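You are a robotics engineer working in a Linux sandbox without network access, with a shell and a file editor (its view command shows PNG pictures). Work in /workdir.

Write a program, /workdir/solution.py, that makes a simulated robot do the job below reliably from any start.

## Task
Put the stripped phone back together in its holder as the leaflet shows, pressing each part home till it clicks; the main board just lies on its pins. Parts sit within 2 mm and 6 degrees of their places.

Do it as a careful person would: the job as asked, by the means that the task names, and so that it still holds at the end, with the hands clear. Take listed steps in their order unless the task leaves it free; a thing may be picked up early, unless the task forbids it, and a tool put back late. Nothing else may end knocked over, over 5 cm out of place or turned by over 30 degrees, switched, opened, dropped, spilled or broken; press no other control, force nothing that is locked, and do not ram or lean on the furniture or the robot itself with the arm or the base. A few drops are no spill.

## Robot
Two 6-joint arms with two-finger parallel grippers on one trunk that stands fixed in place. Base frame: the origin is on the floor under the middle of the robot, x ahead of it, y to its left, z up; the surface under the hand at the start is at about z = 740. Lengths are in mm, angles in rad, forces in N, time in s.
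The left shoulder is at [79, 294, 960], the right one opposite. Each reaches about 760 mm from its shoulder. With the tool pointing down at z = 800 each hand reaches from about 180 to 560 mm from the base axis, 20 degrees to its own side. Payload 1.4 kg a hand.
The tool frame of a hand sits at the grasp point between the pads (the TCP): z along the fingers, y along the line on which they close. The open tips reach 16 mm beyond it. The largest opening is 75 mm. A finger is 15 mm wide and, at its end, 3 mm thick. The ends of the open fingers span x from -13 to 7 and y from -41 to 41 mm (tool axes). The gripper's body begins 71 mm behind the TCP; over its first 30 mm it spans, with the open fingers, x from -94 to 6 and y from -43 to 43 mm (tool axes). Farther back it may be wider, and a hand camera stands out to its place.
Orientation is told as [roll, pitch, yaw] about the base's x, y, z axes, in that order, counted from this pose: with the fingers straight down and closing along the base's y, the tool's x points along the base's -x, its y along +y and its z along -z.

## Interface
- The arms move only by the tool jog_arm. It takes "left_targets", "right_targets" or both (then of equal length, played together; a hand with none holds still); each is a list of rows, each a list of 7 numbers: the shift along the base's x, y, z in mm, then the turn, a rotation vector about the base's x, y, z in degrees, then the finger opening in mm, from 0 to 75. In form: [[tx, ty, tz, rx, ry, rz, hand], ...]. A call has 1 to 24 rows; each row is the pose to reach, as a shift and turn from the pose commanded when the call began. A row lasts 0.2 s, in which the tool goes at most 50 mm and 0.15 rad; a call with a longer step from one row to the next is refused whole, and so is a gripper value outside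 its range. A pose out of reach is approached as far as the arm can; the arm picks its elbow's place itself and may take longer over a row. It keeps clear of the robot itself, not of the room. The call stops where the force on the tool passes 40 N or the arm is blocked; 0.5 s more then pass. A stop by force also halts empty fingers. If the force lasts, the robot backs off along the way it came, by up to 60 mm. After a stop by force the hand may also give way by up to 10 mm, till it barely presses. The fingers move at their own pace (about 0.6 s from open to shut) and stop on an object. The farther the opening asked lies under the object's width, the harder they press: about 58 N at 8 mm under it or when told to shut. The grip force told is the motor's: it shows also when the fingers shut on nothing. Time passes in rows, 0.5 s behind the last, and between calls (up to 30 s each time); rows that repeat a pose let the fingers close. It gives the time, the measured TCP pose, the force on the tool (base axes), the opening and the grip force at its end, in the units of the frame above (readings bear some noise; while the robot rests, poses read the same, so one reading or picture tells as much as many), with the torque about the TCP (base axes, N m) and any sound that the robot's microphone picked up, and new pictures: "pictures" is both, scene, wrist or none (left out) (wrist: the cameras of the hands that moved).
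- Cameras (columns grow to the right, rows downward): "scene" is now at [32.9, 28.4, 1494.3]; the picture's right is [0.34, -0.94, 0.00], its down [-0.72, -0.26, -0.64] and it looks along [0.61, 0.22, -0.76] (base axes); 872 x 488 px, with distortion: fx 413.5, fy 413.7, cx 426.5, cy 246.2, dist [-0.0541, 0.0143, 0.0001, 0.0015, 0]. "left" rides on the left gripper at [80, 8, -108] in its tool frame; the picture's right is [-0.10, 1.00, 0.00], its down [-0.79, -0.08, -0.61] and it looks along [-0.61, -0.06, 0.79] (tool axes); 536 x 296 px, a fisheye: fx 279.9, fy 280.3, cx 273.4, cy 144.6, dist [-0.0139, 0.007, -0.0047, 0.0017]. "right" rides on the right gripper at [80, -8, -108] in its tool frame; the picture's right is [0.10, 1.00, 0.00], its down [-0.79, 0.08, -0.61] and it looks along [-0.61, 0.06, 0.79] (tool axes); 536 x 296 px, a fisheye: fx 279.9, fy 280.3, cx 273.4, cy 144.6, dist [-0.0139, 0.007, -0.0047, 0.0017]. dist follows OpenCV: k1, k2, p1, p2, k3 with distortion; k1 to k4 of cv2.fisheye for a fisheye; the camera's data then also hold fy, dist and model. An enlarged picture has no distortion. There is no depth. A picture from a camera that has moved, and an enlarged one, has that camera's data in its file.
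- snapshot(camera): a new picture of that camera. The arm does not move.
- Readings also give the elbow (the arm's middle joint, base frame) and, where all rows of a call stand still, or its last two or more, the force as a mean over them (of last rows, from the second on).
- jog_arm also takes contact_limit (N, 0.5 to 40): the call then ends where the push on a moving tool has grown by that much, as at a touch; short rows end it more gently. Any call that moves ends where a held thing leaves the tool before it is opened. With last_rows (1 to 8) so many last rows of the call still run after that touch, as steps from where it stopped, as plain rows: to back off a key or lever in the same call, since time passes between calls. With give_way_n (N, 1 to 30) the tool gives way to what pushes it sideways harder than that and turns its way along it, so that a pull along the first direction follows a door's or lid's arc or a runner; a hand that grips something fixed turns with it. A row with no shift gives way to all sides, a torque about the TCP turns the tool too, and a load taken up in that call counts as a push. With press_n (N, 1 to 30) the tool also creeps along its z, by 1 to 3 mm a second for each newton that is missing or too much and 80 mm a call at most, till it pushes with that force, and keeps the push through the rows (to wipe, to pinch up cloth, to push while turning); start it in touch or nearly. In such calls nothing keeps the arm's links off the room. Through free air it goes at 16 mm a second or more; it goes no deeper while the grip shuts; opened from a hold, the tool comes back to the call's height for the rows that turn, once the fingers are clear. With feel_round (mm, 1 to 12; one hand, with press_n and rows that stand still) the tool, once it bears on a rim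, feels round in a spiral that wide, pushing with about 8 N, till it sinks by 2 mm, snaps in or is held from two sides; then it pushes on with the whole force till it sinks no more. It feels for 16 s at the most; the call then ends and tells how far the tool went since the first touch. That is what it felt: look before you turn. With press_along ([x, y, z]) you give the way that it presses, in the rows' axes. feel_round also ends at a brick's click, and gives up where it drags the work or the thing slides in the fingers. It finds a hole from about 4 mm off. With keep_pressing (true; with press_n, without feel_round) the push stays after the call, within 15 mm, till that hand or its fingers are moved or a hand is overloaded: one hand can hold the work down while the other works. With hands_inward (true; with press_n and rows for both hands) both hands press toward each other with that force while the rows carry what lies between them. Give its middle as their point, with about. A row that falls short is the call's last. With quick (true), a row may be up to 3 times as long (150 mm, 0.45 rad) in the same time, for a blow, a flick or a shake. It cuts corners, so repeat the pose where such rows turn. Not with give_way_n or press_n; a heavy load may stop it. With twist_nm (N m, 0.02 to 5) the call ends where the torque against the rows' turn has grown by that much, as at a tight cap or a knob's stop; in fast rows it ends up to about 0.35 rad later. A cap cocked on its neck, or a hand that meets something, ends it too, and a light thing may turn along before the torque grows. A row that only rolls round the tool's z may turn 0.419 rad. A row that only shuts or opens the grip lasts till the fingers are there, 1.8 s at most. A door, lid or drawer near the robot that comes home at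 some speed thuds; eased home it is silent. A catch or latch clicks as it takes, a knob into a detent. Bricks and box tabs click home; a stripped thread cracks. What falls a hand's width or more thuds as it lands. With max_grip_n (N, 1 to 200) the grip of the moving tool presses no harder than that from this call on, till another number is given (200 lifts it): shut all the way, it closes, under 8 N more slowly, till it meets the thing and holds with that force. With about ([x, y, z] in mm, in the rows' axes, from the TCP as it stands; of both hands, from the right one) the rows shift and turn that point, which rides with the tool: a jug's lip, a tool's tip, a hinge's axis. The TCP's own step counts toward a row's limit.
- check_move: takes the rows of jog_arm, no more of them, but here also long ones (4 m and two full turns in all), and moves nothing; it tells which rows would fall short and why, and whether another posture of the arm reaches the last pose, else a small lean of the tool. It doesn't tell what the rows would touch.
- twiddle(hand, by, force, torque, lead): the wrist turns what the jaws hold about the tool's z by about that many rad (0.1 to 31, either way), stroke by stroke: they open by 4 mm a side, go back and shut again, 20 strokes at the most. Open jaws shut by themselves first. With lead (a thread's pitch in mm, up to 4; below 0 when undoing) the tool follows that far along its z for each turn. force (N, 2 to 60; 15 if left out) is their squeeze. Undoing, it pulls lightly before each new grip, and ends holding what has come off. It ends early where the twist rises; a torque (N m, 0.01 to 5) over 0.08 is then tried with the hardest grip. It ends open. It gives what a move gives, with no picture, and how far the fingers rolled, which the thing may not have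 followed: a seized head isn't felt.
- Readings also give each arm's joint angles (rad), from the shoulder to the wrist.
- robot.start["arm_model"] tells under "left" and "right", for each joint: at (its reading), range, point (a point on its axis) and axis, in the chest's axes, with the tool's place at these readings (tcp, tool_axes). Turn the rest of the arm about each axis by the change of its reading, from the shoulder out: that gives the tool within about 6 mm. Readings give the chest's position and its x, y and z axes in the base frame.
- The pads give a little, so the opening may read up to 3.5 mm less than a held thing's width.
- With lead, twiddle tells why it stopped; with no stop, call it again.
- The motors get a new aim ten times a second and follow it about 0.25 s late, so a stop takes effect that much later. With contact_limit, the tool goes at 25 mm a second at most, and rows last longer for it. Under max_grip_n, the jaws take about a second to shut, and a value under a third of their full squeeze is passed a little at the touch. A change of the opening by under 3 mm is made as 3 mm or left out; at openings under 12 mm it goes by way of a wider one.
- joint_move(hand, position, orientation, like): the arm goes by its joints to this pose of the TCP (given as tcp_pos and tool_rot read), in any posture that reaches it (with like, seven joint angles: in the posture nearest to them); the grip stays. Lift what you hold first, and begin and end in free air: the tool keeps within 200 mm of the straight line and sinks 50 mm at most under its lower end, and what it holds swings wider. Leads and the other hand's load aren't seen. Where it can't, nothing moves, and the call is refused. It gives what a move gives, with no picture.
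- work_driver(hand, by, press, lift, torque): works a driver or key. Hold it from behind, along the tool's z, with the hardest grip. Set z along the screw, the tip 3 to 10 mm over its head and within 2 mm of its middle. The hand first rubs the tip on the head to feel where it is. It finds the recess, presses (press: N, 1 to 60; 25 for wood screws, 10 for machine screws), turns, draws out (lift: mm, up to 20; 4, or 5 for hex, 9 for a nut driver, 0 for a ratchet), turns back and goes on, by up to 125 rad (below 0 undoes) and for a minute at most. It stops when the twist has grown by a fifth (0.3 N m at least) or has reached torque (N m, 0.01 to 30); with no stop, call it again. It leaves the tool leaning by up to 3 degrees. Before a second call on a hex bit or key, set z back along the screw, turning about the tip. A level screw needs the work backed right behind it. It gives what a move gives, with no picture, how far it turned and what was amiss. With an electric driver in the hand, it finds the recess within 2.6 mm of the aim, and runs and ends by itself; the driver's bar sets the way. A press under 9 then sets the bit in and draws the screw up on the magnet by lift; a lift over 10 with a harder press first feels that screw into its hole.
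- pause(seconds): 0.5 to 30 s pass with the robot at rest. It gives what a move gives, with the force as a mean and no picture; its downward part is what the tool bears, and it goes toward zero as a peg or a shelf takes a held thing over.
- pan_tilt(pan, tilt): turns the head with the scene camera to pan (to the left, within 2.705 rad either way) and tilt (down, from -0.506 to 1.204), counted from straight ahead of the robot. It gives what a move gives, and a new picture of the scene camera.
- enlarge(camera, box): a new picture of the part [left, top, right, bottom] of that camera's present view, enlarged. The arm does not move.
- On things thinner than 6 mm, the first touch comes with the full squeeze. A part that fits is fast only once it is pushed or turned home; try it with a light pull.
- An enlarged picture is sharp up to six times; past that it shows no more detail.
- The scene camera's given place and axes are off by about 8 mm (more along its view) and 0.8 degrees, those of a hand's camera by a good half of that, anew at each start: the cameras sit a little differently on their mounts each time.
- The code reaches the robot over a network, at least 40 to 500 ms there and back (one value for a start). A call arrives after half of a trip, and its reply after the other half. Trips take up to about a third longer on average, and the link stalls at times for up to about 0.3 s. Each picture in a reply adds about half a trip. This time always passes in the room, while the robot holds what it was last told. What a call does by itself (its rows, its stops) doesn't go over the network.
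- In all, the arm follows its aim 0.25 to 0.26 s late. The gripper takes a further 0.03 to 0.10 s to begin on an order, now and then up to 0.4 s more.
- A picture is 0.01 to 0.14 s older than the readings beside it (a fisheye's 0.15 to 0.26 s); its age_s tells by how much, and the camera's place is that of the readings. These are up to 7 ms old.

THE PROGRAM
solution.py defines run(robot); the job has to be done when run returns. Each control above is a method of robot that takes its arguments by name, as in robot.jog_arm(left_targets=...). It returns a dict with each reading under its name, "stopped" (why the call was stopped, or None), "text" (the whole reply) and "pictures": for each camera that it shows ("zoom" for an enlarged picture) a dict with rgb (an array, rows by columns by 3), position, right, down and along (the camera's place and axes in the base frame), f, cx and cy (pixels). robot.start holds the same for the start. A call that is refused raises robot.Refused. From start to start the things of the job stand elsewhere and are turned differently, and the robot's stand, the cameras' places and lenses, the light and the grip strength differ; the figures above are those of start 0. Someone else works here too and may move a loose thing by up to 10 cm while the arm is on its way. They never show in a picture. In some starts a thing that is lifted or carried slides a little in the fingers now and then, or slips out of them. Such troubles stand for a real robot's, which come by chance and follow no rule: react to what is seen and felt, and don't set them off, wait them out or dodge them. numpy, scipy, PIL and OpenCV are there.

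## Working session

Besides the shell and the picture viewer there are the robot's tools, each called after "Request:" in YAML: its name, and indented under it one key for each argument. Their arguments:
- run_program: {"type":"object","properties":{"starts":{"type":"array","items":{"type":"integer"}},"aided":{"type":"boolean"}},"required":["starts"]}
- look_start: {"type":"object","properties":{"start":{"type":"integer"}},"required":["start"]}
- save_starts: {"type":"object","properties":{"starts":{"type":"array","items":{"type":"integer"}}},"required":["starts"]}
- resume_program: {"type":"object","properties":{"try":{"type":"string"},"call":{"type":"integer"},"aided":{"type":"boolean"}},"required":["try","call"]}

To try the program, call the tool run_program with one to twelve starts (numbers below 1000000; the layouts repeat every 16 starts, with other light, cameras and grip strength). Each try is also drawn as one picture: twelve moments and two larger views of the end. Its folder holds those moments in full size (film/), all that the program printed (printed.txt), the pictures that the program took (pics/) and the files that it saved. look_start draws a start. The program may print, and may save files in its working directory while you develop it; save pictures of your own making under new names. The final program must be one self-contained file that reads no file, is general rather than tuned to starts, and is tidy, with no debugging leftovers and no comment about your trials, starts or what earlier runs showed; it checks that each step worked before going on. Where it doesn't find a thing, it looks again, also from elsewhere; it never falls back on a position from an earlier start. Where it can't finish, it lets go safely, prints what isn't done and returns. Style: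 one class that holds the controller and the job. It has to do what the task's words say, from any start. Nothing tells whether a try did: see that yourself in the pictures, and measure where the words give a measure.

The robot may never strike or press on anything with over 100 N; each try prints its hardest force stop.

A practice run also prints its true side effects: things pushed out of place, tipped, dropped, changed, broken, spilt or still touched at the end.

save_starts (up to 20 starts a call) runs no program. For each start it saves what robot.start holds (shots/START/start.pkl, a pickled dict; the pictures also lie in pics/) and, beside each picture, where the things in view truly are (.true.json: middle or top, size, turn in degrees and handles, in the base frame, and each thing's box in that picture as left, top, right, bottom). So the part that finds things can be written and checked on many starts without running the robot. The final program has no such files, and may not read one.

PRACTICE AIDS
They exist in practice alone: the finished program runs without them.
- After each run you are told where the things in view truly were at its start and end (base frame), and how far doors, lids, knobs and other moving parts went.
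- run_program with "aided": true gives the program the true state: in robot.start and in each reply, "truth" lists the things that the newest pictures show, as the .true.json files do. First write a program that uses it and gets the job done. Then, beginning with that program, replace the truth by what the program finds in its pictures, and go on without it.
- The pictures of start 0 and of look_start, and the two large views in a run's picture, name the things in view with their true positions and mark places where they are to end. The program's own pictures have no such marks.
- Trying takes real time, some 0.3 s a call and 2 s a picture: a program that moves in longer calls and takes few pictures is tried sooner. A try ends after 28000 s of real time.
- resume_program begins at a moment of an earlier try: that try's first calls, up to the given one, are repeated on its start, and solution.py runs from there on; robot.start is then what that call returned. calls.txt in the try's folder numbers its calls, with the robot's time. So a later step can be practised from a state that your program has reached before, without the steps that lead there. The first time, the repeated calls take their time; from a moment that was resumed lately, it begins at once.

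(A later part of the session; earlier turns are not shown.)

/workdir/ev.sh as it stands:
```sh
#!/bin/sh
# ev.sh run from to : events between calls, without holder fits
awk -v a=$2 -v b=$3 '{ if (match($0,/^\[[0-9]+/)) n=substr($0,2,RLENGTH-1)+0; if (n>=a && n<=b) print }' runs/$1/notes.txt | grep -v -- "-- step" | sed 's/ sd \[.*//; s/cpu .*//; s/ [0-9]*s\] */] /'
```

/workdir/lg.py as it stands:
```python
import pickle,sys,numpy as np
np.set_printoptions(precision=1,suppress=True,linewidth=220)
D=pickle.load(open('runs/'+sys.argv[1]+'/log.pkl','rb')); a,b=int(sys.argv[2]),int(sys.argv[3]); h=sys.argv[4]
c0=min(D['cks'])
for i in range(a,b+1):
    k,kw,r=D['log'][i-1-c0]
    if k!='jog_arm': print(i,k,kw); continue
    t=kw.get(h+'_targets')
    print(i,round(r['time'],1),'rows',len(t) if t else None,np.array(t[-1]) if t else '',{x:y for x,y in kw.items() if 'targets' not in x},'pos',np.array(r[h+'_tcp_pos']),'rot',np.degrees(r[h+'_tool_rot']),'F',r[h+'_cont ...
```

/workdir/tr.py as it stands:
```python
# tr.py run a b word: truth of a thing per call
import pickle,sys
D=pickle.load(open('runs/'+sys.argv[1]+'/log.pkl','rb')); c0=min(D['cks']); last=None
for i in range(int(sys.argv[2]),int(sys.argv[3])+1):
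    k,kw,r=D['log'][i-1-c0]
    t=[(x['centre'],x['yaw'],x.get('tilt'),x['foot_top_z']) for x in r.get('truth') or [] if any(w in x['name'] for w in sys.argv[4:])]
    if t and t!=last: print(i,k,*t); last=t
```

```bash
cd /workdir && grep "=====\|STOPPED" runs/035*/notes.txt | sed 's/.*===== //' | sort -s -k1,1 -k3,3 | cut -c1-190
```

```text
A 0 -1 [-0.2 0.3 -0.8 -5.8 -3.9 0.0] [(31.4, 0.1, 0, 758.0), (29.4, 14.5, 1, 759.0), (29.3, 21.7, 1, 759.0)]
A 1.00 -1 [1.1 -0.7 -0.6 -5.5 -4.1 0.3] [(31.4, 0.0, 0, 758.0), (29.4, 16.3, 3, 760.0), (29.3, 22.3, 3, 760.0)]
A -1.00 -1 [-0.4 0.3 -0.8 -5.3 -3.4 -0.7] [(31.4, 0.0, 0, 758.0), (29.3, 15.0, 8, 762.0), (29.1, 21.6, 8, 762.0)]
A 0 -1 [-0.0 -0.2 -0.6 -5.0 -3.3 -0.8] [(32.0, 0.0, 0, 758.0), (29.4, 16.2, 5, 761.0), (29.3, 21.5, 5, 761.0)]
A 1.00 -1 [0.5 -0.3 -0.9 -5.1 -3.8 -0.1] [(31.4, 0.1, 0, 758.0), (29.4, 16.0, 4, 760.0), (29.3, 21.3, 4, 760.0)]
A -1.00 -1 [-0.3 0.4 -0.6 -5.0 -3.4 -0.7] [(31.4, 0.1, 0, 758.0), (29.1, 14.8, 8, 762.0), (29.1, 21.4, 8, 762.0)]
A 0 0 [-0.5 0.3 -0.0 -4.7 -2.9 -1.2] [(31.2, 0.0, 0, 758.0), (29.3, 14.4, 5, 761.0), (29.1, 21.7, 5, 761.0)]
A 1.00 0 [0.9 -0.2 0.5 -4.2 -3.3 -0.1] [(31.2, 0.0, 0, 758.0), (29.1, 14.9, 2, 759.0), (29.1, 21.2, 2, 759.0)]
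A -1.00 0 [-0.9 0.5 0.8 -3.8 -2.6 -0.4] [(31.7, 0.0, 0, 758.0), (29.6, 10.9, 0, 759.0), (29.3, 20.3, 0, 759.0)]
A 0 0 [-0.1 0.0 0.5 -4.0 -2.5 -1.0] [(31.4, 0.2, 0, 758.0), (29.4, 16.3, 3, 760.0), (29.3, 21.5, 3, 760.0)]
A 1.00 0 [0.6 0.0 0.5 -4.0 -3.0 -0.4] [(31.8, 0.1, 0, 758.0), (29.4, 16.6, 7, 762.0), (29.3, 21.7, 7, 762.0)]
A -1.00 0 [-1.6 0.0 0.1 -4.1 -2.6 -0.6] [(31.4, 0.1, 0, 758.0), (29.4, 14.6, 2, 759.0), (29.3, 21.5, 2, 759.0)]
B 0 -1 [-0.3 0.5 -0.8 -5.8 -3.9 0.1] [(29.8, 4.7, 0, 758.0), (29.3, 19.9, 0, 758.0)]
B 1.00 -1 [0.4 -0.7 -0.3 -4.9 -3.5 -0.1] [(29.8, 3.8, 2, 759.0), (29.1, 18.6, 2, 760.0)]
B -1.00 -1 [-0.9 0.2 -0.8 -5.3 -3.1 -1.5] [(29.8, 7.8, 2, 759.0), (29.4, 20.7, 2, 759.0)]
B 0 -1 [-0.3 0.1 -0.6 -5.0 -3.3 -0.8] [(29.8, 7.3, 0, 758.0), (29.3, 20.3, 0, 758.0)]
B 1.00 -1 [0.5 -0.3 -0.9 -5.1 -3.8 -0.1] [(29.8, 8.1, 1, 759.0), (29.3, 20.4, 1, 759.0)]
B -1.00 -1 [-1.1 0.4 -0.7 -4.9 -3.0 -1.2] [(29.6, 4.9, 8, 762.0), (29.1, 19.1, 8, 762.0)]
B 0 0 [-0.4 0.3 -0.0 -4.7 -2.9 -1.2] [(30.2, 0.0, 0, 758.0), (29.4, 17.8, 0, 758.0)]
B 1.00 0 [1.1 -0.5 0.4 -4.2 -3.2 -0.2] [(30.2, 0.1, 0, 758.0), (29.3, 21.6, 0, 758.0)]
B -1.00 0 [-0.6 -0.8 0.2 -4.3 -2.6 -1.2] [(29.8, 7.7, 2, 759.0), (29.3, 20.2, 2, 759.0)]
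B 0 0 [-0.0 -0.2 0.5 -4.0 -2.5 -1.1] [(29.9, 3.3, 0, 758.0), (29.3, 19.0, 0, 758.0)]
B -1.00 0 [-1.4 -0.4 0.0 -4.2 -2.5 -0.6] [(29.8, 4.8, 0, 758.0), (29.3, 19.3, 0, 758.0)]
C 0 -1 [-0.3 0.4 -0.8 -5.8 -3.9 0.0] [(30.2, 0.0, 0, 758.0), (29.3, 21.3, 0, 758.0)]
C -1.00 -1 [-0.9 0.2 -0.8 -5.3 -3.0 -1.4] [(30.6, 0.0, 0, 758.0), (29.3, 21.6, 0, 758.0)]
C 0 -1 [-0.3 0.1 -0.7 -5.0 -3.3 -0.8] [(30.4, 0.0, 0, 758.0), (29.3, 21.2, 0, 758.0)]
C 1.00 -1 [0.5 -0.3 -0.9 -5.1 -3.8 -0.1] [(30.2, 0.0, 0, 758.0), (29.3, 21.4, 0, 758.0)]
C -1.00 -1 [-1.0 0.9 -0.4 -4.9 -3.0 -1.2] [(30.7, 0.1, 0, 758.0), (29.3, 20.9, 0, 758.0)]
C 0 0 [-0.4 0.3 -0.0 -4.7 -2.9 -1.2] [(29.4, 50.7, 1, 759.0), (29.3, 23.8, 1, 759.0)]
C -1.00 0 [-0.6 -0.8 0.1 -4.3 -2.6 -1.2] [(30.4, 0.0, 0, 758.0), (29.3, 21.7, 0, 758.0)]
C 0 0 [-0.0 -0.2 0.5 -3.9 -2.5 -1.1] [(30.4, 0.0, 0, 758.0), (29.3, 21.3, 0, 758.0)]
C -1.00 0 [-1.7 0.0 0.0 -4.2 -2.6 -0.5] [(30.4, 0.0, 0, 758.0), (29.3, 21.7, 1, 760.0)]
D 0 -1 [-0.2 0.5 -0.8 -5.8 -3.9 0.1] [(30.2, 0.0, 0, 758.0), (29.3, 20.4, 0, 758.0), (29.3, 20.6, 0, 758.0)]
D 1.00 -1 [0.5 0.0 -0.7 -5.5 -4.0 -0.2] [(30.4, 0.0, 0, 758.0), (29.3, 20.3, 2, 759.0), (29.3, 21.2, 2, 759.0)]
D -1.00 -1 [-0.9 0.2 -0.8 -5.3 -3.1 -1.5] [(29.8, 5.2, 0, 758.0), (29.3, 19.5, 0, 758.0), (29.3, 19.3, 0, 758.0)]
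D 0 -1 [-0.3 0.1 -0.7 -5.0 -3.3 -0.8] [(30.2, 0.1, 0, 758.0), (29.3, 20.1, 0, 758.0), (29.3, 20.1, 0, 758.0)]
D 1.00 -1 [0.5 -0.3 -0.9 -5.1 -3.8 -0.1] [(30.2, 0.1, 0, 758.0), (29.3, 20.6, 0, 758.0), (29.3, 21.0, 0, 758.0)]
D -1.00 -1 [-1.1 0.7 -0.7 -4.9 -3.0 -1.2] [(30.2, 0.1, 0, 758.0), (29.3, 22.1, 1, 760.0), (29.3, 20.9, 1, 760.0)]
D 0 0 [-0.5 0.3 0.0 -4.7 -2.9 -1.1] [(30.4, 0.0, 0, 758.0), (29.1, 19.8, 3, 760.0), (29.1, 20.4, 3, 760.0)]
D 1.00 0 [1.1 -0.7 0.5 -4.2 -3.2 -0.2] [(30.1, 0.7, 0, 758.0), (29.4, 18.6, 0, 758.0), (29.4, 18.3, 0, 758.0)]
D -1.00 0 [-0.6 -0.8 0.1 -4.3 -2.6 -1.2] [(30.2, 0.0, 0, 758.0), (29.3, 20.7, 0, 758.0), (29.3, 20.3, 0, 758.0)]
D 0 0 [0.1 -0.4 0.5 -3.9 -2.5 -1.1] [(29.8, 5.7, 0, 758.0), (29.3, 19.9, 0, 758.0), (29.3, 19.7, 0, 758.0)]
D 1.00 0 [0.6 0.0 0.6 -3.9 -2.9 -0.4] [(30.1, 0.6, 0, 758.0), (29.3, 18.8, 0, 758.0), (29.3, 18.6, 0, 758.0)]
D -1.00 0 [-1.7 0.1 0.0 -4.2 -2.5 -0.6] [(30.2, 0.1, 0, 758.0), (29.3, 20.2, 0, 758.0), (29.3, 19.9, 0, 758.0)]
[316 590s] STOPPED stopped in row 3 (left hand): the held thing left the tool; the commanded pose is now the measured one [29.0, 4.6]
[397 729s] STOPPED stopped in row 3 (left hand): the held thing left the tool; the commanded pose is now the measured one [28.6, 4.6]
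[468 851s] STOPPED stopped in row 3 (left hand): the held thing left the tool; the commanded pose is now the measured one [29.0, 4.6]
[470 855s] STOPPED stopped in row 3 (left hand): the held thing left the tool; the commanded pose is now the measured one [29.0, 4.6]
```

```bash
cd /workdir && grep -H "STOPPED" runs/033_*/notes.txt | cut -c6-200; ./ev.sh 033_start78 367 410 | grep -v "fit#.* H " | cut -c1-200; python3 tr.py 033_start78 378 388 battery; python3 lg.py 033_start78 378 386 right
```

```text
033_start70/notes.txt:[326 495s] STOPPED stopped in row 6 (left hand): the held thing left the tool; the commanded pose is now the measured one [0.0, 4.9]
033_start78/notes.txt:[392 565s] STOPPED stopped in row 6 (right hand): the held thing left the tool; the commanded pose is now the measured one [31.2, 12.9]
033_start78/notes.txt:[502 732s] STOPPED stopped in row 5 (right hand): the arm was blocked (hand on something outside); the commanded pose is now the measured one [31.2, 11.4]
033_start79/notes.txt:[306 476s] STOPPED stopped in row 13 (left hand): the held thing left the tool; the commanded pose is now the measured one [8.1, 4.1]
033_start79/notes.txt:[598 989s] STOPPED stopped in row 6 (left hand): the held thing left the tool; the commanded pose is now the measured one [30.0, 11.8]
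[367] PLAN battery right 0 10 0.25 from [184.8 28.8 -22.5 -0.0 -0.0 -15.0] to [0.0 -13.0 0.0 0.0 0.0 0.0] 
[370] fit#82 battery 1.00 370 [-0.2 -0.3 -1.4 -0.0 -0.3 -0.7]
[374] lined 4 [-2.4 5.2 11.9 1.8 -0.1 0.3]
[389] lined 15 [0.5 0.4 -0.3 1.4 -0.8 0.3]
[391] gripped [(43.7, 4.6), (42.9, 17.6)] [0.5 0.7 -0.1 1.4 -0.8 0.3]
[392] STOPPED stopped in row 6 (right hand): the held thing left the tool; the commanded pose is now the measured one [31.2, 12.9]
With the battery: it has slipped out of the fingers.
[399] FOUND battery [151.0 38.0 -22.0 0.0 0.0 -7.5] (true [573.0, -229.0, 755.0] -100.00 12 [746.0, 763.0])
[399] PLAN battery right 0 10 0.25 from [151.0 38.0 -22.0 0.0 0.0 -7.5] to [0.0 -13.0 0.0 0.0 0.0 0.0] 
[402] fit#84 battery 0.43 215 [1.4 4.4 -8.8 -3.4 1.3 -2.0]
[402] fit#85 battery 0.91 203 [-0.2 4.5 -4.8 -1.7 -12.5 -2.2]
[402] fit#86 battery 0.23 238 [-0.4 -1.5 -2.6 8.9 -8.8 0.1]
[402] fit#87 battery 0.16 164 [1.2 8.3 -2.6 15.1 -11.2 -4.0]
[402] fit#88 battery 0.91 202 [-0.0 0.1 -0.1 0.0 0.0 -0.0]
[402] PLAN battery right 270 -18 -0.21 from [153.8 42.3 -26.9 -2.5 -12.4 -9.7] to [160.0 -40.0 -30.5 0.0 0.0 0.0] 
[405] fit#89 battery 0.98 348 [1.6 -0.3 -0.4 0.1 -0.4 -0.3]
[405] lined 0 [-5.3 2.3 18.5 -0.5 2.0 0.4]
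[408] lined 3 [-1.4 1.1 -0.1 -0.9 1.4 -0.6]
[410] gripped [(51.7, 6.6), (51.3, 17.6)] [-1.5 1.4 -0.2 -0.9 1.4 -0.7]
378 jog_arm ([560.0, -260.0, 757.0], -106.0, 0, [754.0, 761.0])
378 546.0 rows 1 [ 1.3 -0.7  0.9  0.  -0.2  0.3 70. ] {} pos [ 557.8 -257.8  774.1] rot [  0.9 -12.6 -17.3] F [1.4, 0.7, -0.2] open 69.9 0.0   real 0.7
379 547.0 rows 2 [-0.9  0.  -0.5 -0.   0.1 -0.  70. ] {'quick': True} pos [ 562.8 -256.3  777.8] rot [  1.4 -13.4 -17.3] F [3.5, 0.0, 1.1] open 69.9 0.2   real 1.0
380 548.0 rows 2 [ 5.   1.5  3.7  0.2 -0.9  0.1 70. ] {'quick': True} pos [ 552.6 -258.2  770.2] rot [  0.3 -11.8 -17.5] F [-4.3, -0.3, -1.3] open 69.9 0.1   real 0.9
381 549.0 rows 2 [-10.2  -1.9  -7.6  -0.6   1.9  -0.4  70. ] {'quick': True} pos [ 552.1 -258.5  769. ] rot [  0.5 -11.7 -17. ] F [4.4, 0.4, -2.0] open 69.9 0.0   real 1.0
382 550.0 rows 2 [-0.5 -0.3 -1.2  0.2  0.   0.5 70. ] {'quick': True} pos [ 551.7 -257.2  768.7] rot [  0.6 -11.5 -17.9] F [4.2, 0.0, -0.7] open 69.9 0.1   real 0.9
383 550.9 rows 2 [-0.4  1.3 -0.3  0.1  0.1 -0.9 70. ] {'quick': True} pos [ 548.7 -257.5  767.8] rot [  0.2 -11.  -17.1] F [4.0, 0.5, 0.4] open 69.9 0.0   real 1.0
384 552.4 rows 4 [ 7.7  0.1  7.3 -0.2 -1.3  0.6 70. ] {} pos [ 559.1 -256.3  775. ] rot [  0.9 -12.8 -17.2] F [6.4, 0.4, -0.5] open 69.9 0.0   real 2.7
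385 553.2 rows 1 [-0.3  0.8 -1.   0.2  0.   0.2 70. ] {} pos [ 557.  -256.9  773.3] rot [  0.8 -12.5 -17.2] F [0.8, 0.0, 0.9] open 69.9 0.0   real 0.7
386 554.1 rows 2 [-2.1 -0.6 -1.7 -0.   0.3 -0.  70. ] {'quick': True} pos [ 559.2 -257.4  775.5] rot [  0.6 -12.9 -17.3] F [6.3, 1.3, 0.1] open 69.9 0.1   real 0.8
```

```bash
cd /workdir && ./ev.sh 033_start79 291 375 | grep -v "fit#.* H " | cut -c1-200; python3 tr.py 033_start79 300 310 board;  ./ev.sh 033_start79 584 650 | grep -v "fit#.* H " | cut -c1-200;  python3 tr.py 033_start79 595 610 cover; ./ev.sh 033_start78 453 520 | grep -v "fit#.* H " | cut -c1-200
```

```text
[291] PLAN main board left 0 34 1.39 from [-180.2 -66.5 -22.5 0.0 -0.0 7.5] to [0.0 28.0 2.4 0.0 0.0 0.0] 
[295] fit#58 main board 0.76 173 [-0.9 -1.8 -1.5 -0.6 0.5 2.2]
[296] fit#59 main board 0.81 111 [-0.9 -1.8 -1.5 -1.1 0.7 2.5]
[296] fit#60 main board 0.88 94 [0.8 1.6 -1.5 -1.1 0.5 2.4]
[296] fit#61 main board 0.28 120 [-0.7 4.8 4.1 -5.1 -4.0 -0.4]
[296] fit#62 main board 0.31 90 [-0.7 -2.2 0.9 -14.1 6.5 -1.0]
[296] fit#63 main board 0.88 94 [0.0 0.0 -0.0 -0.0 0.0 0.0]
[299] lined 3 [3.0 5.8 14.3 0.8 -1.9 -1.4]
[303] lined 4 [1.4 -0.3 0.6 -0.2 -0.6 -0.1]
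[305] gripped [(47.4, 5.7), (47.0, 19.2)] [1.6 -0.2 0.7 -0.2 -0.6 -0.1]
[306] STOPPED stopped in row 13 (left hand): the held thing left the tool; the commanded pose is now the measured one [8.1, 4.1]
With the main board: it has slipped out of the fingers.
[315] FOUND main board [-68.0 35.3 -18.0 0.0 0.0 22.5] (true [569.0, 42.0, 756.0] -82.00 19 [746.0, 766.0])
[315] PLAN main board left 270 42 2.63 from [-68.0 35.3 -18.0 0.0 0.0 22.5] to [0.0 28.0 2.4 0.0 0.0 0.0] 
[319] fit#65 main board 0.44 99 [7.3 -0.1 -2.9 -1.9 -6.9 -11.4]
[319] fit#66 main board 0.76 94 [-15.7 -1.9 -4.6 2.7 18.0 0.2]
[319] fit#67 main board 0.48 98 [-0.6 -0.2 -3.3 -1.5 -7.2 -4.0]
[319] fit#68 main board 0.46 24 [-3.1 -0.0 -2.0 -8.1 -20.1 3.2]
[319] fit#69 main board 0.84 90 [-0.1 -1.0 0.0 -28.2 0.4 -0.5]
[319] fit#70 main board 0.88 91 [-0.7 0.9 -0.6 28.5 0.4 -0.1]
[319] fit#71 main board 0.60 88 [-2.0 -0.2 -1.8 3.2 -14.9 -2.9]
[319] fit#72 main board 0.84 90 [-1.6 -0.2 -0.0 -0.1 28.7 -0.1]
[319] fit#73 main board 0.26 110 [-3.5 5.9 0.4 -3.1 5.8 0.9]
[319] fit#74 main board 0.96 96 [1.5 0.4 -1.3 0.1 -0.0 0.1]
[319] fit#75 main board 0.31 98 [3.5 -5.8 1.1 6.3 -9.1 0.3]
[319] fit#76 main board 0.96 96 [-0.0 -0.0 0.0 -0.0 0.0 -0.0]
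[319] PLAN main board left 270 18 0.75 from [-65.2 37.7 -23.4 -1.4 -18.1 7.7] to [-100.0 -80.0 -30.5 0.0 0.0 0.0] 
[322] fit#77 main board 0.92 221 [0.3 0.9 -0.0 -0.3 -0.4 0.0]
[328] lined 6 [-1.9 7.2 17.7 0.3 2.0 -0.2]
[331] lined 3 [-1.2 -0.2 0.3 0.6 2.3 0.5]
[333] gripped [(21.5, 6.2), (21.1, 19.5)] [-1.2 -0.0 0.3 0.6 2.3 0.5]
[337] lined 3 [-0.7 1.1 6.9 0.5 -1.0 0.2]
[338] down [-2.9 -2.2 -1.2 -0.5 -0.5 0.2] [-5.6, 2.1, 8.4]
[341] PLAN main board right 0 26 6.78 from [-103.1 -81.3 -30.5 0.0 0.0 0.3] to [0.0 28.0 2.4 0.0 0.0 0.0] 
[346] fit#78 main board 0.97 116 [-1.6 3.3 1.5 -0.6 0.3 0.2]
[346] fit#79 main board 0.97 116 [0.1 -1.9 1.5 -0.6 0.3 0.2]
[346] fit#80 main board 0.36 97 [-1.0 1.0 0.5 -2.1 -3.0 1.7]
[346] fit#81 main board 0.18 125 [-1.6 5.4 3.3 -9.0 -4.0 -0.3]
[346] fit#82 main board 0.97 116 [0.0 -0.0 0.0 0.0 0.0 0.0]
[348] lined 2 [-6.3 5.6 23.1 2.5 2.4 -0.3]
[351] lined 3 [-2.2 1.0 7.5 1.5 1.0 -0.4]
[352] down [-0.9 -0.8 1.6 1.1 0.6 -0.4] [-4.2, -6.0, 7.7]
[355] gripped [(47.4, 6.8), (47.0, 19.7)] [-1.2 -0.5 3.4 1.1 0.6 -0.4]
[358] fit#84 main board 0.87 98 [-0.1 -0.2 1.1 -0.7 -0.3 0.5]
[358] seen [0.3 1.9 15.6 -0.9 0.3 -0.1] (true [560.0, -25.0, 797.0] -90.00 0 [795.0, 799.0])
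[362] lined 4 [-0.6 1.4 6.4 -1.3 0.5 -0.2]
[363] fit#86 main board 0.97 87 [-0.1 -0.1 1.0 -1.0 -0.1 0.5]
[363] seen [-0.9 1.2 10.4 -1.8 0.7 -0.0] (true [559.0, -24.0, 792.0] -90.00 1 [790.0, 794.0])
[366] lined 3 [-0.7 1.1 3.6 -1.7 0.4 0.5]
[367] down [0.5 0.6 -1.1 -2.3 -0.0 0.6] [-0.6, 0.4, 4.4]
[369] fit#88 main board 0.89 84 [-0.1 -0.3 1.1 -1.0 -0.4 0.3]
[369] seen [0.1 0.9 0.5 -2.0 -0.3 0.4] (true [558.0, -25.0, 782.0] -89.00 1 [780.0, 784.0])
[375] fit#90 main board 0.83 115 [-0.5 -0.7 -1.1 -0.7 0.3 0.2]
[375] INSPECTED [0.1 0.5 -0.1 -0.7 0.3 0.6] (0.75 0.34) (true [558.0, -25.0, 781.0] -90.00 0 [779.0, 783.0])
[375] PLAN shield left 0 34 0.80 from [-104.4 6.0 -22.5 0.0 -0.0 30.0] to [0.0 28.0 4.0 0.0 0.0 0.0] 
300 jog_arm ([464.0, 155.0, 756.0], -80.0, 0, [754.0, 758.0]) ([530.0, -25.0, 748.0], -90.0, 0, [740.0, 757.0])
304 jog_arm ([465.0, 153.0, 756.0], -80.0, 0, [754.0, 758.0]) ([530.0, -25.0, 748.0], -90.0, 0, [740.0, 757.0])
306 jog_arm ([569.0, 42.0, 756.0], -82.0, 19, [746.0, 766.0]) ([530.0, -25.0, 748.0], -90.0, 0, [740.0, 757.0])
309 jog_arm ([569.0, 42.0, 756.0], -82.0, 19, [746.0, 766.0])
[584] PLAN back cover left 0 26 0.61 from [-200.0 30.0 -30.5 0.0 -0.0 0.0] to [0.0 0.0 0.0 0.0 0.0 0.0] 
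[588] fit#200 back cover 1.00 238 [-0.9 -3.7 -1.1 -0.1 0.2 -0.2]
[588] lined 0 [1.2 8.0 19.2 2.2 -1.0 0.1]
[595] lined 7 [-0.3 -0.6 -0.8 1.1 3.6 0.7]
[597] gripped [(57.7, 4.5), (57.4, 20.2)] [-0.8 -0.9 -0.8 1.1 3.6 0.7]
[598] STOPPED stopped in row 6 (left hand): the held thing left the tool; the commanded pose is now the measured one [30.0, 11.8]
With the back cover: it has slipped out of the fingers.
[606] FOUND back cover [-194.3 40.4 -30.0 0.0 0.0 7.5] (true [572.0, 171.0, 751.0] -86.00 0 [746.0, 756.0])
[606] PLAN back cover left 0 26 0.61 from [-194.3 40.4 -30.0 0.0 0.0 7.5] to [0.0 0.0 0.0 0.0 0.0 0.0] 
[609] fit#202 back cover 1.00 223 [-2.5 0.2 -1.4 -0.1 0.3 -3.3]
[609] fit#203 back cover 1.00 224 [-0.0 2.7 -1.4 -0.1 0.3 -3.3]
[609] fit#204 back cover 0.42 202 [-1.8 0.0 0.7 -8.9 0.5 1.8]
[609] fit#205 back cover 0.26 160 [1.3 2.0 -1.4 -12.4 -4.7 0.6]
[609] fit#206 back cover 1.00 223 [-0.0 -0.0 0.0 -0.0 0.0 0.0]
[611] lined 2 [2.8 8.0 20.8 2.4 -0.6 1.4]
[614] lined 3 [0.4 0.5 0.7 0.1 0.3 -0.0]
[616] gripped [(57.7, 5.2), (57.4, 19.5)] [0.4 0.2 0.6 0.1 0.3 -0.0]
[619] fit#208 back cover 0.91 226 [0.0 -0.4 -1.1 -0.2 -0.1 0.1]
[619] seen [6.2 -2.2 15.5 0.2 -1.6 -0.6] (true [528.0, -31.0, 797.0] -91.00 2 [791.0, 804.0])
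[625] lined 6 [1.5 1.2 4.7 0.4 -0.6 -0.1]
[626] fit#210 back cover 0.92 225 [0.1 -0.4 -1.1 -0.2 -0.2 0.1]
[626] seen [2.3 1.1 7.0 0.4 -0.6 -0.1] (true [531.0, -27.0, 789.0] -90.00 1 [783.0, 795.0])
[631] lined 5 [1.3 1.3 4.8 0.8 0.0 0.0]
[632] down [1.2 -0.4 -0.5 0.2 0.3 -0.1] [-2.2, 2.8, 5.9]
[634] fit#212 back cover 0.97 192 [0.0 -0.4 -1.2 -0.5 -0.2 0.1]
[634] seen [0.4 0.4 1.2 0.1 0.2 -0.1] (true [531.0, -25.0, 783.0] -90.00 0 [778.0, 789.0])
[638] fit#214 back cover 1.00 234 [-0.2 -0.2 0.4 -0.1 -0.1 0.1]
[638] INSPECTED [0.1 0.0 1.5 -0.1 -0.1 -0.0] (0.12 1.61) (true [531.0, -25.0, 783.0] -90.00 0 [778.0, 788.0])
[642] lined 3 [2.1 1.8 10.1 6.2 0.1 1.1]
[643] down [0.5 -1.1 -0.9 5.4 0.7 1.1] [-5.7, 5.1, 5.1]
[644] force [-7.0, 5.48, 16.74] [0, 124, 48, 56, -40, 1]
[645] HEARD snap
[645] force [-5.72, 4.61, 20.82] [-1, 143, 73, 65, -52, 2]
The phone is back together.
calls 650 zooms 99 sim 1073.6 real 1322 
595 jog_arm ([560.0, 176.0, 751.0], -90.0, 0, [746.0, 756.0])
598 jog_arm ([572.0, 171.0, 751.0], -86.0, 0, [746.0, 756.0])
[453] PLAN back cover right 0 42 1.33 from [-205.0 17.5 -30.5 0.0 0.0 75.0] to [0.0 0.0 0.0 0.0 0.0 0.0] 
[456] fit#103 back cover 0.94 234 [-1.0 3.3 2.5 0.7 0.1 1.6]
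[458] lined 2 [3.4 1.4 13.7 1.4 -0.8 -1.3]
[466] lined 8 [-0.0 0.0 -1.0 2.7 0.2 -0.2]
[468] gripped [(57.8, 4.7), (57.4, 18.0)] [0.4 -0.3 -1.0 2.7 0.3 -0.3]
[471] fit#105 back cover 0.90 143 [-0.0 -0.0 0.4 0.2 -0.2 0.3]
[471] seen [-5.3 1.5 13.8 -1.9 0.4 1.5] (true [532.0, -70.0, 796.0] -89.00 2 [789.0, 803.0])
[474] lined 3 [-1.0 1.7 6.0 0.5 0.8 -0.3]
[475] fit#107 back cover 0.89 143 [0.0 -0.0 0.4 0.2 -0.2 0.3]
[475] seen [0.4 2.6 8.5 0.4 0.8 -0.3] (true [533.0, -75.0, 790.0] -90.00 1 [785.0, 796.0])
[481] lined 6 [-0.8 1.8 6.2 0.4 0.5 -0.0]
[482] down [0.9 -0.0 -1.1 -0.2 -0.1 0.0] [-8.3, -4.7, 9.8]
[484] fit#109 back cover 0.93 104 [-0.1 -0.0 0.3 0.1 -0.1 0.4]
[484] seen [-0.3 0.3 0.9 -0.1 0.1 0.0] (true [531.0, -75.0, 783.0] -90.00 0 [778.0, 788.0])
[489] fit#111 back cover 0.98 232 [0.6 -0.7 0.4 -0.0 -0.1 0.1]
[489] INSPECTED [0.0 -0.2 1.3 -0.0 -0.1 0.2] (0.31 1.35) (true [530.0, -75.0, 783.0] -90.00 0 [778.0, 788.0])
[499] lined 9 [-2.6 1.6 6.5 6.9 -0.9 1.5]
[500] down [-4.4 3.2 -1.1 7.4 -0.7 1.5] [-3.0, -2.3, 4.7]
[501] force [-2.12, -0.84, 14.41] [0, 94, 57, 175, -46, -3]
[502] STOPPED stopped in row 5 (right hand): the arm was blocked (hand on something outside); the commanded pose is now the measured one [31.2, 11.4]
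With the back cover: the right arm was stopped.
[505] PLAN back cover right 0 10 0.25 from [0.0 -0.2 1.3 -0.0 -0.1 0.2] to [0.0 0.0 0.0 0.0 0.0 0.0] 
[508] fit#112 back cover 0.98 219 [0.3 0.7 0.1 -0.0 0.1 0.2]
[508] fit#113 back cover 0.98 219 [0.3 0.7 0.1 -0.0 0.0 0.2]
[508] fit#114 back cover 0.38 204 [-0.7 3.4 -2.6 -15.3 0.8 4.1]
[508] fit#115 back cover 0.70 172 [0.0 0.6 1.8 -0.1 11.2 0.1]
[508] fit#116 back cover 0.98 218 [0.0 0.0 -0.0 -0.0 0.0 -0.0]
[513] lined 4 [-0.3 1.3 6.0 5.9 -1.4 1.7]
[514] down [1.4 -0.6 -1.5 5.2 -1.7 1.6] [-8.2, -4.4, 3.4]
[515] force [-4.29, -1.93, 16.35] [0, 106, 54, 9, -1, 1]
[516] HEARD snap
[516] force [-0.2, 0.14, 20.06] [1, 131, 61, 21, -2, -1]
The phone is back together.
calls 519 zooms 68 sim 764.0 real 966 
```

```bash
cd /workdir && ./ev.sh 033_start71 295 350 | grep -v "fit#.* H " | cut -c1-200; echo; ./ev.sh 033_start76 319 396 | grep -v "fit#.* H " | cut -c1-200; echo; ./ev.sh 033_start79 375 470 | grep -v "fit#.* H " | grep -v "shield 0\.[0-6]" | cut -c1-200
```

```text
[295] fit#61 main board 0.86 114 [-0.1 -0.7 -1.1 -0.8 0.3 -0.7]
[295] INSPECTED [0.3 0.5 -0.1 -0.8 0.3 -0.3] (0.62 0.40) (true [558.0, -25.0, 781.0] -90.00 0 [779.0, 783.0])
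[295] PLAN shield left 0 34 0.80 from [-104.4 6.0 -22.5 0.0 -0.0 30.0] to [0.0 28.0 4.0 0.0 0.0 0.0] 
[298] fit#62 shield 0.93 149 [-2.5 -0.4 0.0 0.4 0.2 1.8]
[300] lined 2 [4.9 1.5 13.8 1.0 -1.1 -1.3]
[306] lined 6 [-0.6 0.7 -0.4 4.8 0.7 0.4]
[308] gripped [(29.5, 7.5), (29.3, 17.8)] [-0.4 0.4 -0.4 4.8 0.7 0.4]
[311] fit#64 shield 0.82 79 [-0.1 0.2 0.8 0.7 5.1 -0.3]
[314] fit#65 shield 0.79 115 [-0.4 0.2 0.8 0.6 4.8 -0.6]
[314] seen [-2.8 3.1 21.5 -2.7 3.6 -0.0] (true [560.0, -23.0, 804.0] -90.00 5 [801.0, 808.0])
[318] lined 4 [0.5 1.4 5.3 -2.3 1.8 0.8]
[319] fit#67 shield 0.92 77 [0.3 -0.5 0.3 -0.5 -0.2 -0.0]
[319] seen [1.2 0.5 7.3 -2.9 1.6 0.7] (true [559.0, -26.0, 790.0] -89.00 4 [787.0, 793.0])
[323] lined 4 [1.1 1.1 5.4 -2.7 1.9 0.5]
[324] down [-0.5 -0.3 -0.7 -2.9 2.7 0.4] [-7.9, 5.0, 7.2]
[326] fit#69 shield 0.93 71 [0.2 -0.4 0.3 -0.2 0.0 0.1]
[326] seen [0.1 0.4 2.1 -2.4 2.9 0.4] (true [559.0, -25.0, 785.0] -89.00 4 [782.0, 788.0])
[330] fit#71 shield 0.63 71 [0.6 0.3 0.6 1.9 8.9 -4.3]
[330] INSPECTED [0.7 0.7 1.6 1.9 8.9 -3.9] (1.73 4.18) (true [558.0, -25.0, 785.0] -110.00 0 [783.0, 787.0])
[330] PLAN shield right 90 42 0.98 from [0.7 28.7 5.6 1.9 8.9 -3.9] to [0.0 28.0 4.0 0.0 0.0 0.0] 
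[335] fit#72 shield 0.44 88 [0.6 1.9 -1.3 -5.2 -1.5 -1.5]
[336] fit#73 shield 0.54 35 [-4.3 0.7 -3.6 -4.6 -0.0 -4.0]
[336] fit#74 shield 0.60 48 [2.0 -1.2 2.0 0.2 -6.4 2.7]
[336] fit#75 shield 0.51 35 [-2.8 -2.0 1.7 -9.3 -20.6 -6.2]
[336] fit#76 shield 0.89 63 [0.0 0.5 0.1 -0.3 0.8 -9.5]
[336] fit#77 shield 0.89 61 [-0.1 -0.0 -0.0 0.0 0.0 -0.1]
[340] lined 4 [2.2 1.3 10.7 1.4 0.7 5.2]
[346] lined 6 [0.6 3.4 7.2 -1.2 -0.3 2.5]
[347] down [-2.1 2.3 -2.1 -1.9 0.4 2.8] [-5.4, -3.1, 5.3]
[350] gripped [(17.8, 6.4), (17.5, 17.6)] [-1.1 2.6 -1.0 -1.6 0.1 2.7]

[319] fit#61 main board 0.92 120 [-0.0 -0.3 -1.0 -1.2 0.1 0.5]
[319] INSPECTED [0.3 0.0 -0.0 -1.2 0.1 -0.1] (0.30 0.31) (true [558.0, -25.0, 781.0] -90.00 0 [779.0, 783.0])
[319] PLAN shield left 0 34 0.80 from [-104.4 6.0 -22.5 0.0 0.0 30.0] to [0.0 28.0 4.0 0.0 0.0 0.0] 
[322] fit#62 shield 0.94 150 [-2.2 -0.1 -0.1 0.4 0.2 1.9]
[326] lined 4 [5.6 1.5 13.5 1.6 -1.2 -0.6]
[329] lined 3 [0.1 -0.4 -0.1 1.1 0.4 -0.5]
[331] gripped [(29.6, 5.9), (29.2, 17.9)] [-0.1 -0.2 -0.2 1.1 0.4 -0.5]
[334] fit#64 shield 0.65 81 [-0.3 0.2 0.8 1.5 4.5 -0.6]
[337] fit#65 shield 0.81 118 [-0.4 -0.6 0.9 -0.1 6.4 -0.3]
[337] seen [-0.6 4.3 18.9 0.0 5.2 0.0] (true [562.0, -25.0, 802.0] -90.00 6 [799.0, 806.0])
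[345] lined 8 [0.1 1.0 3.2 -2.9 3.1 0.6]
[346] fit#67 shield 0.88 78 [0.1 -0.4 0.1 -0.5 0.4 0.1]
[346] seen [0.1 0.7 5.5 -3.4 3.5 0.7] (true [559.0, -25.0, 788.0] -89.00 5 [785.0, 792.0])
[350] lined 4 [1.1 1.8 5.2 -3.4 2.8 0.9]
[351] down [-1.2 0.5 -0.2 -3.9 3.5 0.9] [-6.4, 3.5, 6.4]
[353] fit#69 shield 0.93 74 [0.0 0.0 -0.1 0.2 0.6 0.1]
[353] seen [0.4 0.2 1.8 -3.0 3.7 0.7] (true [558.0, -26.0, 785.0] -89.00 5 [781.0, 789.0])
[359] fit#71 shield WIDE 0.48 46 [0.7 0.2 -1.4 31.0 9.1 0.7]
With the shield: it is not to be seen in its seat.
[359] PLAN shield right 0 30 0.71 from [0.3 28.2 6.1 -3.0 3.7 0.7] to [0.0 28.0 4.0 0.0 0.0 0.0] 
[365] fit#72 shield 0.45 73 [-1.5 -4.2 -0.6 19.6 -10.5 -1.9]
[365] fit#73 shield 0.86 70 [-0.2 -0.2 -0.3 -0.1 0.1 1.1]
[365] fit#74 shield 0.49 82 [-1.2 0.2 -1.7 -9.5 1.6 -0.4]
[365] fit#75 shield 0.38 47 [-2.1 6.7 -6.2 -14.4 1.5 -4.2]
[365] fit#76 shield 0.58 52 [0.0 -3.0 1.9 -8.2 -1.4 -4.9]
[365] fit#77 shield 0.73 63 [-0.1 1.5 -0.1 24.1 0.7 1.5]
[365] fit#78 shield 0.86 65 [1.9 0.2 0.3 -0.1 -28.5 0.1]
[365] fit#79 shield 0.29 86 [3.3 -9.1 1.8 18.0 8.3 2.7]
[365] fit#80 shield 0.47 51 [3.2 5.0 -3.1 -1.0 16.7 -2.2]
[365] fit#81 shield 0.86 70 [0.0 -0.0 -0.0 0.0 -0.0 0.1]
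[365] fit#82 shield 0.41 56 [1.4 -3.7 0.8 -0.1 -17.7 0.7]
[365] fit#83 shield 0.86 70 [0.1 -0.2 0.2 0.0 -0.1 -0.1]
[368] lined 3 [-3.9 5.4 26.0 1.8 3.9 3.9]
[379] lined 11 [0.3 -0.1 -0.5 -0.5 3.8 0.9]
[383] gripped [(48.8, 0.0), (48.8, 0.1)] [-2.4 4.5 17.2 0.9 5.1 1.0]
With the shield: the fingers did not take it squarely.
[383] PLAN shield right 90 38 0.89 from [0.0 29.3 6.3 0.0 0.0 -13.3] to [0.0 28.0 4.0 0.0 0.0 0.0] 
[386] fit#84 shield 0.94 121 [0.4 0.0 -0.1 -0.2 0.5 0.0]
[388] lined 2 [3.3 1.9 14.2 -0.4 -2.1 -0.1]
[391] lined 3 [1.5 2.3 8.4 -0.8 -1.7 -0.3]
[392] down [-1.6 0.8 -3.5 -1.4 -0.7 -0.2] [-10.8, -5.2, 6.1]
[395] gripped [(17.9, 6.2), (17.6, 17.4)] [-1.5 1.5 -1.5 -1.2 -0.8 -0.2]

[375] fit#90 main board 0.83 115 [-0.5 -0.7 -1.1 -0.7 0.3 0.2]
[375] INSPECTED [0.1 0.5 -0.1 -0.7 0.3 0.6] (0.75 0.34) (true [558.0, -25.0, 781.0] -90.00 0 [779.0, 783.0])
[375] PLAN shield left 0 34 0.80 from [-104.4 6.0 -22.5 0.0 -0.0 30.0] to [0.0 28.0 4.0 0.0 0.0 0.0] 
With the shield: it is not where it was.
[386] FOUND shield [-105.5 5.7 -22.0 0.0 0.0 30.0] (true [535.0, 80.0, 756.0] -58.00 0 [754.0, 758.0])
[386] PLAN shield left 0 34 0.80 from [-105.5 5.7 -22.0 0.0 0.0 30.0] to [0.0 28.0 4.0 0.0 0.0 0.0] 
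[389] fit#109 shield 0.74 31 [-0.2 3.9 0.4 -4.2 0.1 2.0]
With the shield: it is not where it was.
[394] FOUND shield [-147.3 172.8 -36.0 0.0 0.0 0.0] (true [535.0, 80.0, 756.0] -58.00 0 [754.0, 758.0])
With the shield: it is out of reach.
[398] FOUND shield [-105.6 5.7 -22.0 0.0 0.0 30.0] (true [535.0, 80.0, 756.0] -58.00 0 [754.0, 758.0])
[398] PLAN shield right 0 34 0.80 from [-105.6 5.7 -22.0 0.0 0.0 30.0] to [0.0 28.0 4.0 0.0 0.0 0.0] 
[402] fit#122 shield 0.84 31 [0.6 6.2 0.7 -13.5 1.2 -4.6]
[402] PLAN shield left 0 34 0.80 from [-107.0 8.5 -21.3 -10.2 -2.2 32.4] to [0.0 28.0 4.0 0.0 0.0 0.0] 
[408] fit#130 shield 0.70 74 [-1.7 -3.9 -2.0 -0.6 -0.5 -1.2]
[408] fit#136 shield 0.70 74 [2.0 0.3 0.3 -0.1 -28.3 0.4]
[408] fit#137 shield 0.71 73 [-1.9 0.1 0.4 -0.0 28.6 -0.1]
[408] fit#139 shield 0.70 74 [0.0 0.1 0.0 0.0 0.0 0.1]
[408] fit#141 shield 0.70 74 [-0.0 -0.2 0.1 -0.0 0.0 0.0]
[412] lined 4 [2.4 -0.5 15.8 -0.1 -1.2 0.2]
[416] lined 4 [-0.6 -0.9 -0.6 0.7 -0.6 -0.2]
[418] gripped [(30.0, 6.2), (29.2, 19.9)] [-0.6 -1.0 -0.6 0.7 -0.6 -0.2]
[421] fit#143 shield WIDE 0.94 86 [-0.0 -1.1 -0.2 10.6 1.1 0.8]
[424] fit#144 shield WIDE 0.79 121 [0.1 -0.4 -0.5 10.3 0.9 0.6]
[424] seen [-2.9 -2.1 16.3 10.1 0.1 1.1] (true [556.0, -22.0, 799.0] -88.00 11 [795.0, 803.0])
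[430] lined 6 [0.9 1.1 4.9 6.5 -1.9 -0.5]
[431] fit#146 shield 0.95 75 [-0.1 -0.1 0.1 0.6 -0.1 -0.0]
[431] seen [3.1 -0.2 7.0 7.1 -2.1 -0.7] (true [558.0, -28.0, 790.0] -90.00 7 [786.0, 793.0])
[435] lined 4 [1.0 0.7 4.4 6.3 -3.2 -0.9]
[436] down [0.3 -0.3 -1.2 5.8 -2.8 -1.0] [-9.3, 6.0, 6.9]
[438] fit#148 shield 0.95 78 [-0.2 -0.2 0.4 -4.2 0.4 -0.2]
[438] seen [-0.1 -0.0 1.7 1.1 -2.2 -1.2] (true [559.0, -25.0, 784.0] -91.00 2 [782.0, 787.0])
[445] fit#150 shield 0.74 85 [1.2 -0.9 1.9 0.3 6.8 -2.5]
[445] INSPECTED [1.4 -1.0 2.8 0.4 6.8 -3.8] (2.10 4.56) (true [558.0, -25.0, 785.0] -104.00 0 [783.0, 787.0])
[445] PLAN shield right 90 38 0.91 from [1.4 27.0 6.8 0.4 6.8 -3.8] to [0.0 28.0 4.0 0.0 0.0 0.0] 
[452] fit#153 shield 0.75 48 [2.2 -1.1 0.1 0.5 -4.3 2.8]
[452] fit#154 shield 0.74 65 [-1.3 9.9 2.8 -2.1 -0.2 -2.8]
[452] fit#156 shield 0.89 45 [-1.0 -0.7 -2.8 -9.2 -0.3 -1.7]
[452] fit#157 shield 0.75 67 [-0.0 1.9 0.6 28.2 -0.1 0.0]
[452] fit#158 shield 0.71 69 [-0.6 3.4 0.5 0.4 -28.3 -1.2]
[452] fit#159 shield 0.75 69 [-1.9 0.1 0.5 0.1 28.8 0.3]
[452] fit#160 shield 0.75 48 [-5.2 -2.4 -1.6 -1.2 -6.7 3.8]
[452] fit#161 shield 0.74 69 [1.1 -2.9 1.0 -0.1 -0.6 -1.6]
[452] fit#162 shield 0.75 48 [5.3 2.4 -1.7 1.3 6.7 3.8]
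[452] fit#163 shield 0.90 42 [1.0 -5.6 -0.3 1.4 0.1 0.2]
[452] PLAN shield right 90 38 2.12 from [-6.5 2.4 5.2 14.9 -14.7 -89.6] to [0.0 28.0 4.0 0.0 0.0 0.0] 
With the shield: it is not where it was.
[462] FOUND shield [0.7 29.3 6.0 0.0 0.0 -15.0] (true [558.0, -25.0, 785.0] -104.00 0 [783.0, 787.0])
[462] PLAN shield right 90 38 0.92 from [0.7 29.3 6.0 0.0 0.0 -15.0] to [0.0 28.0 4.0 0.0 0.0 0.0] 
[466] fit#177 shield 0.93 60 [0.7 -1.4 0.6 0.4 0.6 0.6]
[466] fit#181 shield 0.93 60 [-0.0 -0.0 -0.0 -0.0 -0.0 0.0]
[470] lined 4 [4.8 2.9 20.3 2.4 -1.0 0.2]
```

```bash
cd /workdir && cat tr.py; for x in "71 323 330" "76 350 359" "79 435 445" ; do set -- $x; python3 tr.py 033_start$1 $2 $3 shield; python3 lg.py 033_start$1 $2 $3 left | cut -c1-200; done
```

```text
# tr.py run a b word: truth of a thing per call
import pickle,sys
D=pickle.load(open('runs/'+sys.argv[1]+'/log.pkl','rb')); c0=min(D['cks']); last=None
for i in range(int(sys.argv[2]),int(sys.argv[3])+1):
    k,kw,r=D['log'][i-1-c0]
    t=[(x['centre'],x['yaw'],x.get('tilt'),x['foot_top_z']) for x in r.get('truth') or [] if any(w in x['name'] for w in sys.argv[4:])]
    if t and t!=last: print(i,k,*t); last=t
323 jog_arm ([560.0, -26.0, 791.0], -89.0, 4, [788.0, 794.0])
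324 jog_arm ([559.0, -25.0, 785.0], -89.0, 4, [782.0, 788.0])
327 jog_arm ([558.0, -26.0, 784.0], -90.0, 0, [782.0, 786.0])
328 jog_arm ([558.0, -25.0, 785.0], -110.0, 0, [783.0, 787.0])
323 528.8 rows 1 [ 0.9 -0.1  0.5  0.1 -0.3  0.2  0. ] {} pos [555.9 -34.1 812.9] rot [ -6.4 -38.    5.8] F [-2.0, 2.2, -0.6] open 29.3 18.4   real 0.8
324 532.0 rows 12 [-10.4   7.8 -43.6   2.6   3.6  -0.    0. ] {} pos [554.7 -32.9 804.6] rot [ -5.3 -37.8   5. ] F [-7.9, 5.0, 7.2] open 29.3 18.5   real 3.7
325 532.9 rows 1 [ 9.1 -6.6 35.2 -1.8 -3.2 -0.2  0. ] {} pos [555.2 -33.  807.2] rot [ -5.4 -38.    5. ] F [-3.0, 2.9, 1.8] open 29.3 18.8   real 1.3
326 enlarge {'camera': 'left', 'box': [175, 8, 352, 185]}
327 535.4 rows 3 [ 0.   0.   0.  -0.  -0.   0.  33.5] {} pos [555.9 -34.8 808.2] rot [ -5.8 -38.2   5.2] F [-0.2, 0.6, 0.2] open 33.3 0.1   real 3.4
328 536.9 rows 4 [ 5.6 -5.3 26.5 -1.7 -2.2 -0.1 33.5] {} pos [558.3 -37.1 820.4] rot [ -6.8 -39.1   5.8] F [3.7, -3.6, -0.1] open 33.3 0.0   real 1.2
329 538.4 rows 1 [ -2.    1.1 -10.7   0.7   0.9  -0.1  60. ] {} pos [558.1 -37.1 819.7] rot [ -6.8 -39.    5.7] F [-1.8, 1.9, 0.4] open 60.3 0.2   real 1.0
330 enlarge {'camera': 'left', 'box': [187, 0, 362, 174]}
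350 jog_arm ([559.0, -28.0, 790.0], -89.0, 4, [787.0, 794.0])
351 jog_arm ([558.0, -26.0, 785.0], -89.0, 5, [781.0, 789.0])
354 jog_arm ([558.0, -26.0, 785.0], -89.0, 5, [782.0, 789.0])
355 jog_arm ([559.0, -26.0, 784.0], -92.0, 0, [782.0, 786.0])
356 jog_arm ([559.0, -25.0, 785.0], -103.0, 0, [783.0, 787.0])
350 487.8 rows 1 [-0.2  1.3 -0.4  0.3  0.   0.7  0. ] {} pos [558.5 -32.8 812.1] rot [ -9.6 -33.3   8.7] F [-2.9, 0.7, -0.3] open 29.2 20.0   real 0.7
351 490.8 rows 12 [ -8.    5.7 -34.8   2.    2.8  -0.    0. ] {} pos [557.5 -30.7 804.6] rot [ -8.7 -32.9   8.3] F [-6.4, 3.5, 6.4] open 29.2 19.8   real 4.1
352 491.5 rows 1 [ 7.2 -3.7 27.4 -1.4 -2.3  0.1  0. ] {} pos [558.  -31.  806.5] rot [ -8.7 -33.1   8.3] F [5.0, -4.7, 4.3] open 29.2 19.8   real 1.4
353 enlarge {'camera': 'left', 'box': [190, 22, 347, 179]}
354 492.9 rows 1 [ 0.5 -0.3  1.9  0.  -0.2 -0.   0. ] {} pos [558.  -30.9 806.8] rot [ -8.7 -33.1   8.3] F [3.3, -3.2, 1.5] open 29.2 20.1   real 2.2
355 494.4 rows 3 [ 0.   0.   0.   0.  -0.  -0.  33.4] {} pos [559.2 -32.2 807.2] rot [ -9.1 -33.4   8.4] F [5.7, -4.4, 1.3] open 33.1 0.0   real 2.0
356 495.8 rows 4 [ 5.9 -4.5 24.6 -1.6 -2.2 -0.1 33.4] {} pos [561.2 -33.7 819.1] rot [-10.  -34.2   9. ] F [0.1, -0.2, -1.4] open 33.1 0.1   real 1.5
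357 497.2 rows 4 [ 1.  -0.8  8.1 -0.4 -0.6  0.1 33.4] {} pos [563.5 -35.7 830.1] rot [-10.9 -35.    9.5] F [5.9, -4.2, 0.0] open 33.1 0.0   real 0.8
358 498.4 rows 1 [-1.4  0.6 -9.1  0.6  0.7  0.  60. ] {} pos [563.4 -36.  829.3] rot [-10.9 -34.9   9.4] F [1.6, -1.5, 0.6] open 60.1 0.1   real 0.8
359 enlarge {'camera': 'left', 'box': [208, 0, 358, 150]}
435 jog_arm ([560.0, -25.0, 789.0], -91.0, 7, [785.0, 793.0])
436 jog_arm ([559.0, -25.0, 784.0], -91.0, 2, [782.0, 787.0])
439 jog_arm ([559.0, -25.0, 785.0], -91.0, 2, [782.0, 787.0])
440 jog_arm ([559.0, -26.0, 785.0], -92.0, 2, [783.0, 788.0])
441 jog_arm ([558.0, -25.0, 785.0], -104.0, 0, [783.0, 787.0])
435 721.9 rows 1 [-0.5 -0.6  0.2 -0.2  0.1 -0.2  0. ] {} pos [559.3 -26.7 809.6] rot [ -3.7 -31.6  -3.9] F [-2.6, 1.9, -0.3] open 29.2 19.9   real 0.9
436 725.0 rows 12 [-10.5   7.1 -42.1   2.4   3.5   0.    0. ] {} pos [558.4 -26.3 802. ] rot [ -3.3 -31.1  -4.2] F [-9.3, 6.0, 6.9] open 29.2 20.2   real 4.9
437 725.9 rows 1 [ 9.5 -6.8 34.4 -2.  -3.  -0.1  0. ] {} pos [558.4 -26.7 804.4] rot [ -3.3 -31.2  -4.2] F [-2.7, 1.6, 1.9] open 29.2 19.9   real 1.4
438 enlarge {'camera': 'left', 'box': [188, 31, 342, 185]}
439 727.5 rows 1 [-0.  -0.4  2.4 -0.  -0.1 -0.   0. ] {} pos [558.3 -27.  804.8] rot [ -3.3 -31.2  -4.3] F [-1.5, 0.9, -0.1] open 29.2 19.4   real 2.6
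440 729.0 rows 3 [ 0.   0.   0.  -0.   0.  -0.  33.4] {} pos [558.7 -29.1 805.1] rot [ -3.7 -31.4  -4.2] F [-0.9, 0.7, 0.4] open 33.3 0.5   real 1.9
441 730.5 rows 4 [ 4.9 -5.6 23.4 -1.6 -2.  -0.2 33.4] {} pos [560.9 -30.7 816.4] rot [ -4.4 -32.3  -3.8] F [6.6, -4.2, -0.3] open 33.3 0.2   real 2.9
442 732.0 rows 4 [ 1.3 -1.   8.2 -0.5 -0.6  0.  33.4] {} pos [562.  -30.2 819.4] rot [ -4.6 -32.6  -3.7] F [-1.6, 0.0, -2.0] open 33.3 0.0   real 1.5
443 733.5 rows 1 [ -2.6   3.1 -16.6   0.9   1.3  -0.   60. ] {} pos [564.  -31.6 822.4] rot [ -4.9 -33.   -3.5] F [-4.0, 3.3, -0.8] open 60.3 0.0   real 1.3
444 734.4 rows 1 [ 2.  -1.4  3.  -0.3 -0.4  0.1 60. ] {} pos [563.9 -31.9 822.6] rot [ -4.9 -33.   -3.5] F [-3.5, 2.1, -0.1] open 60.3 0.0   real 0.8
445 enlarge {'camera': 'left', 'box': [200, 0, 351, 151]}
```

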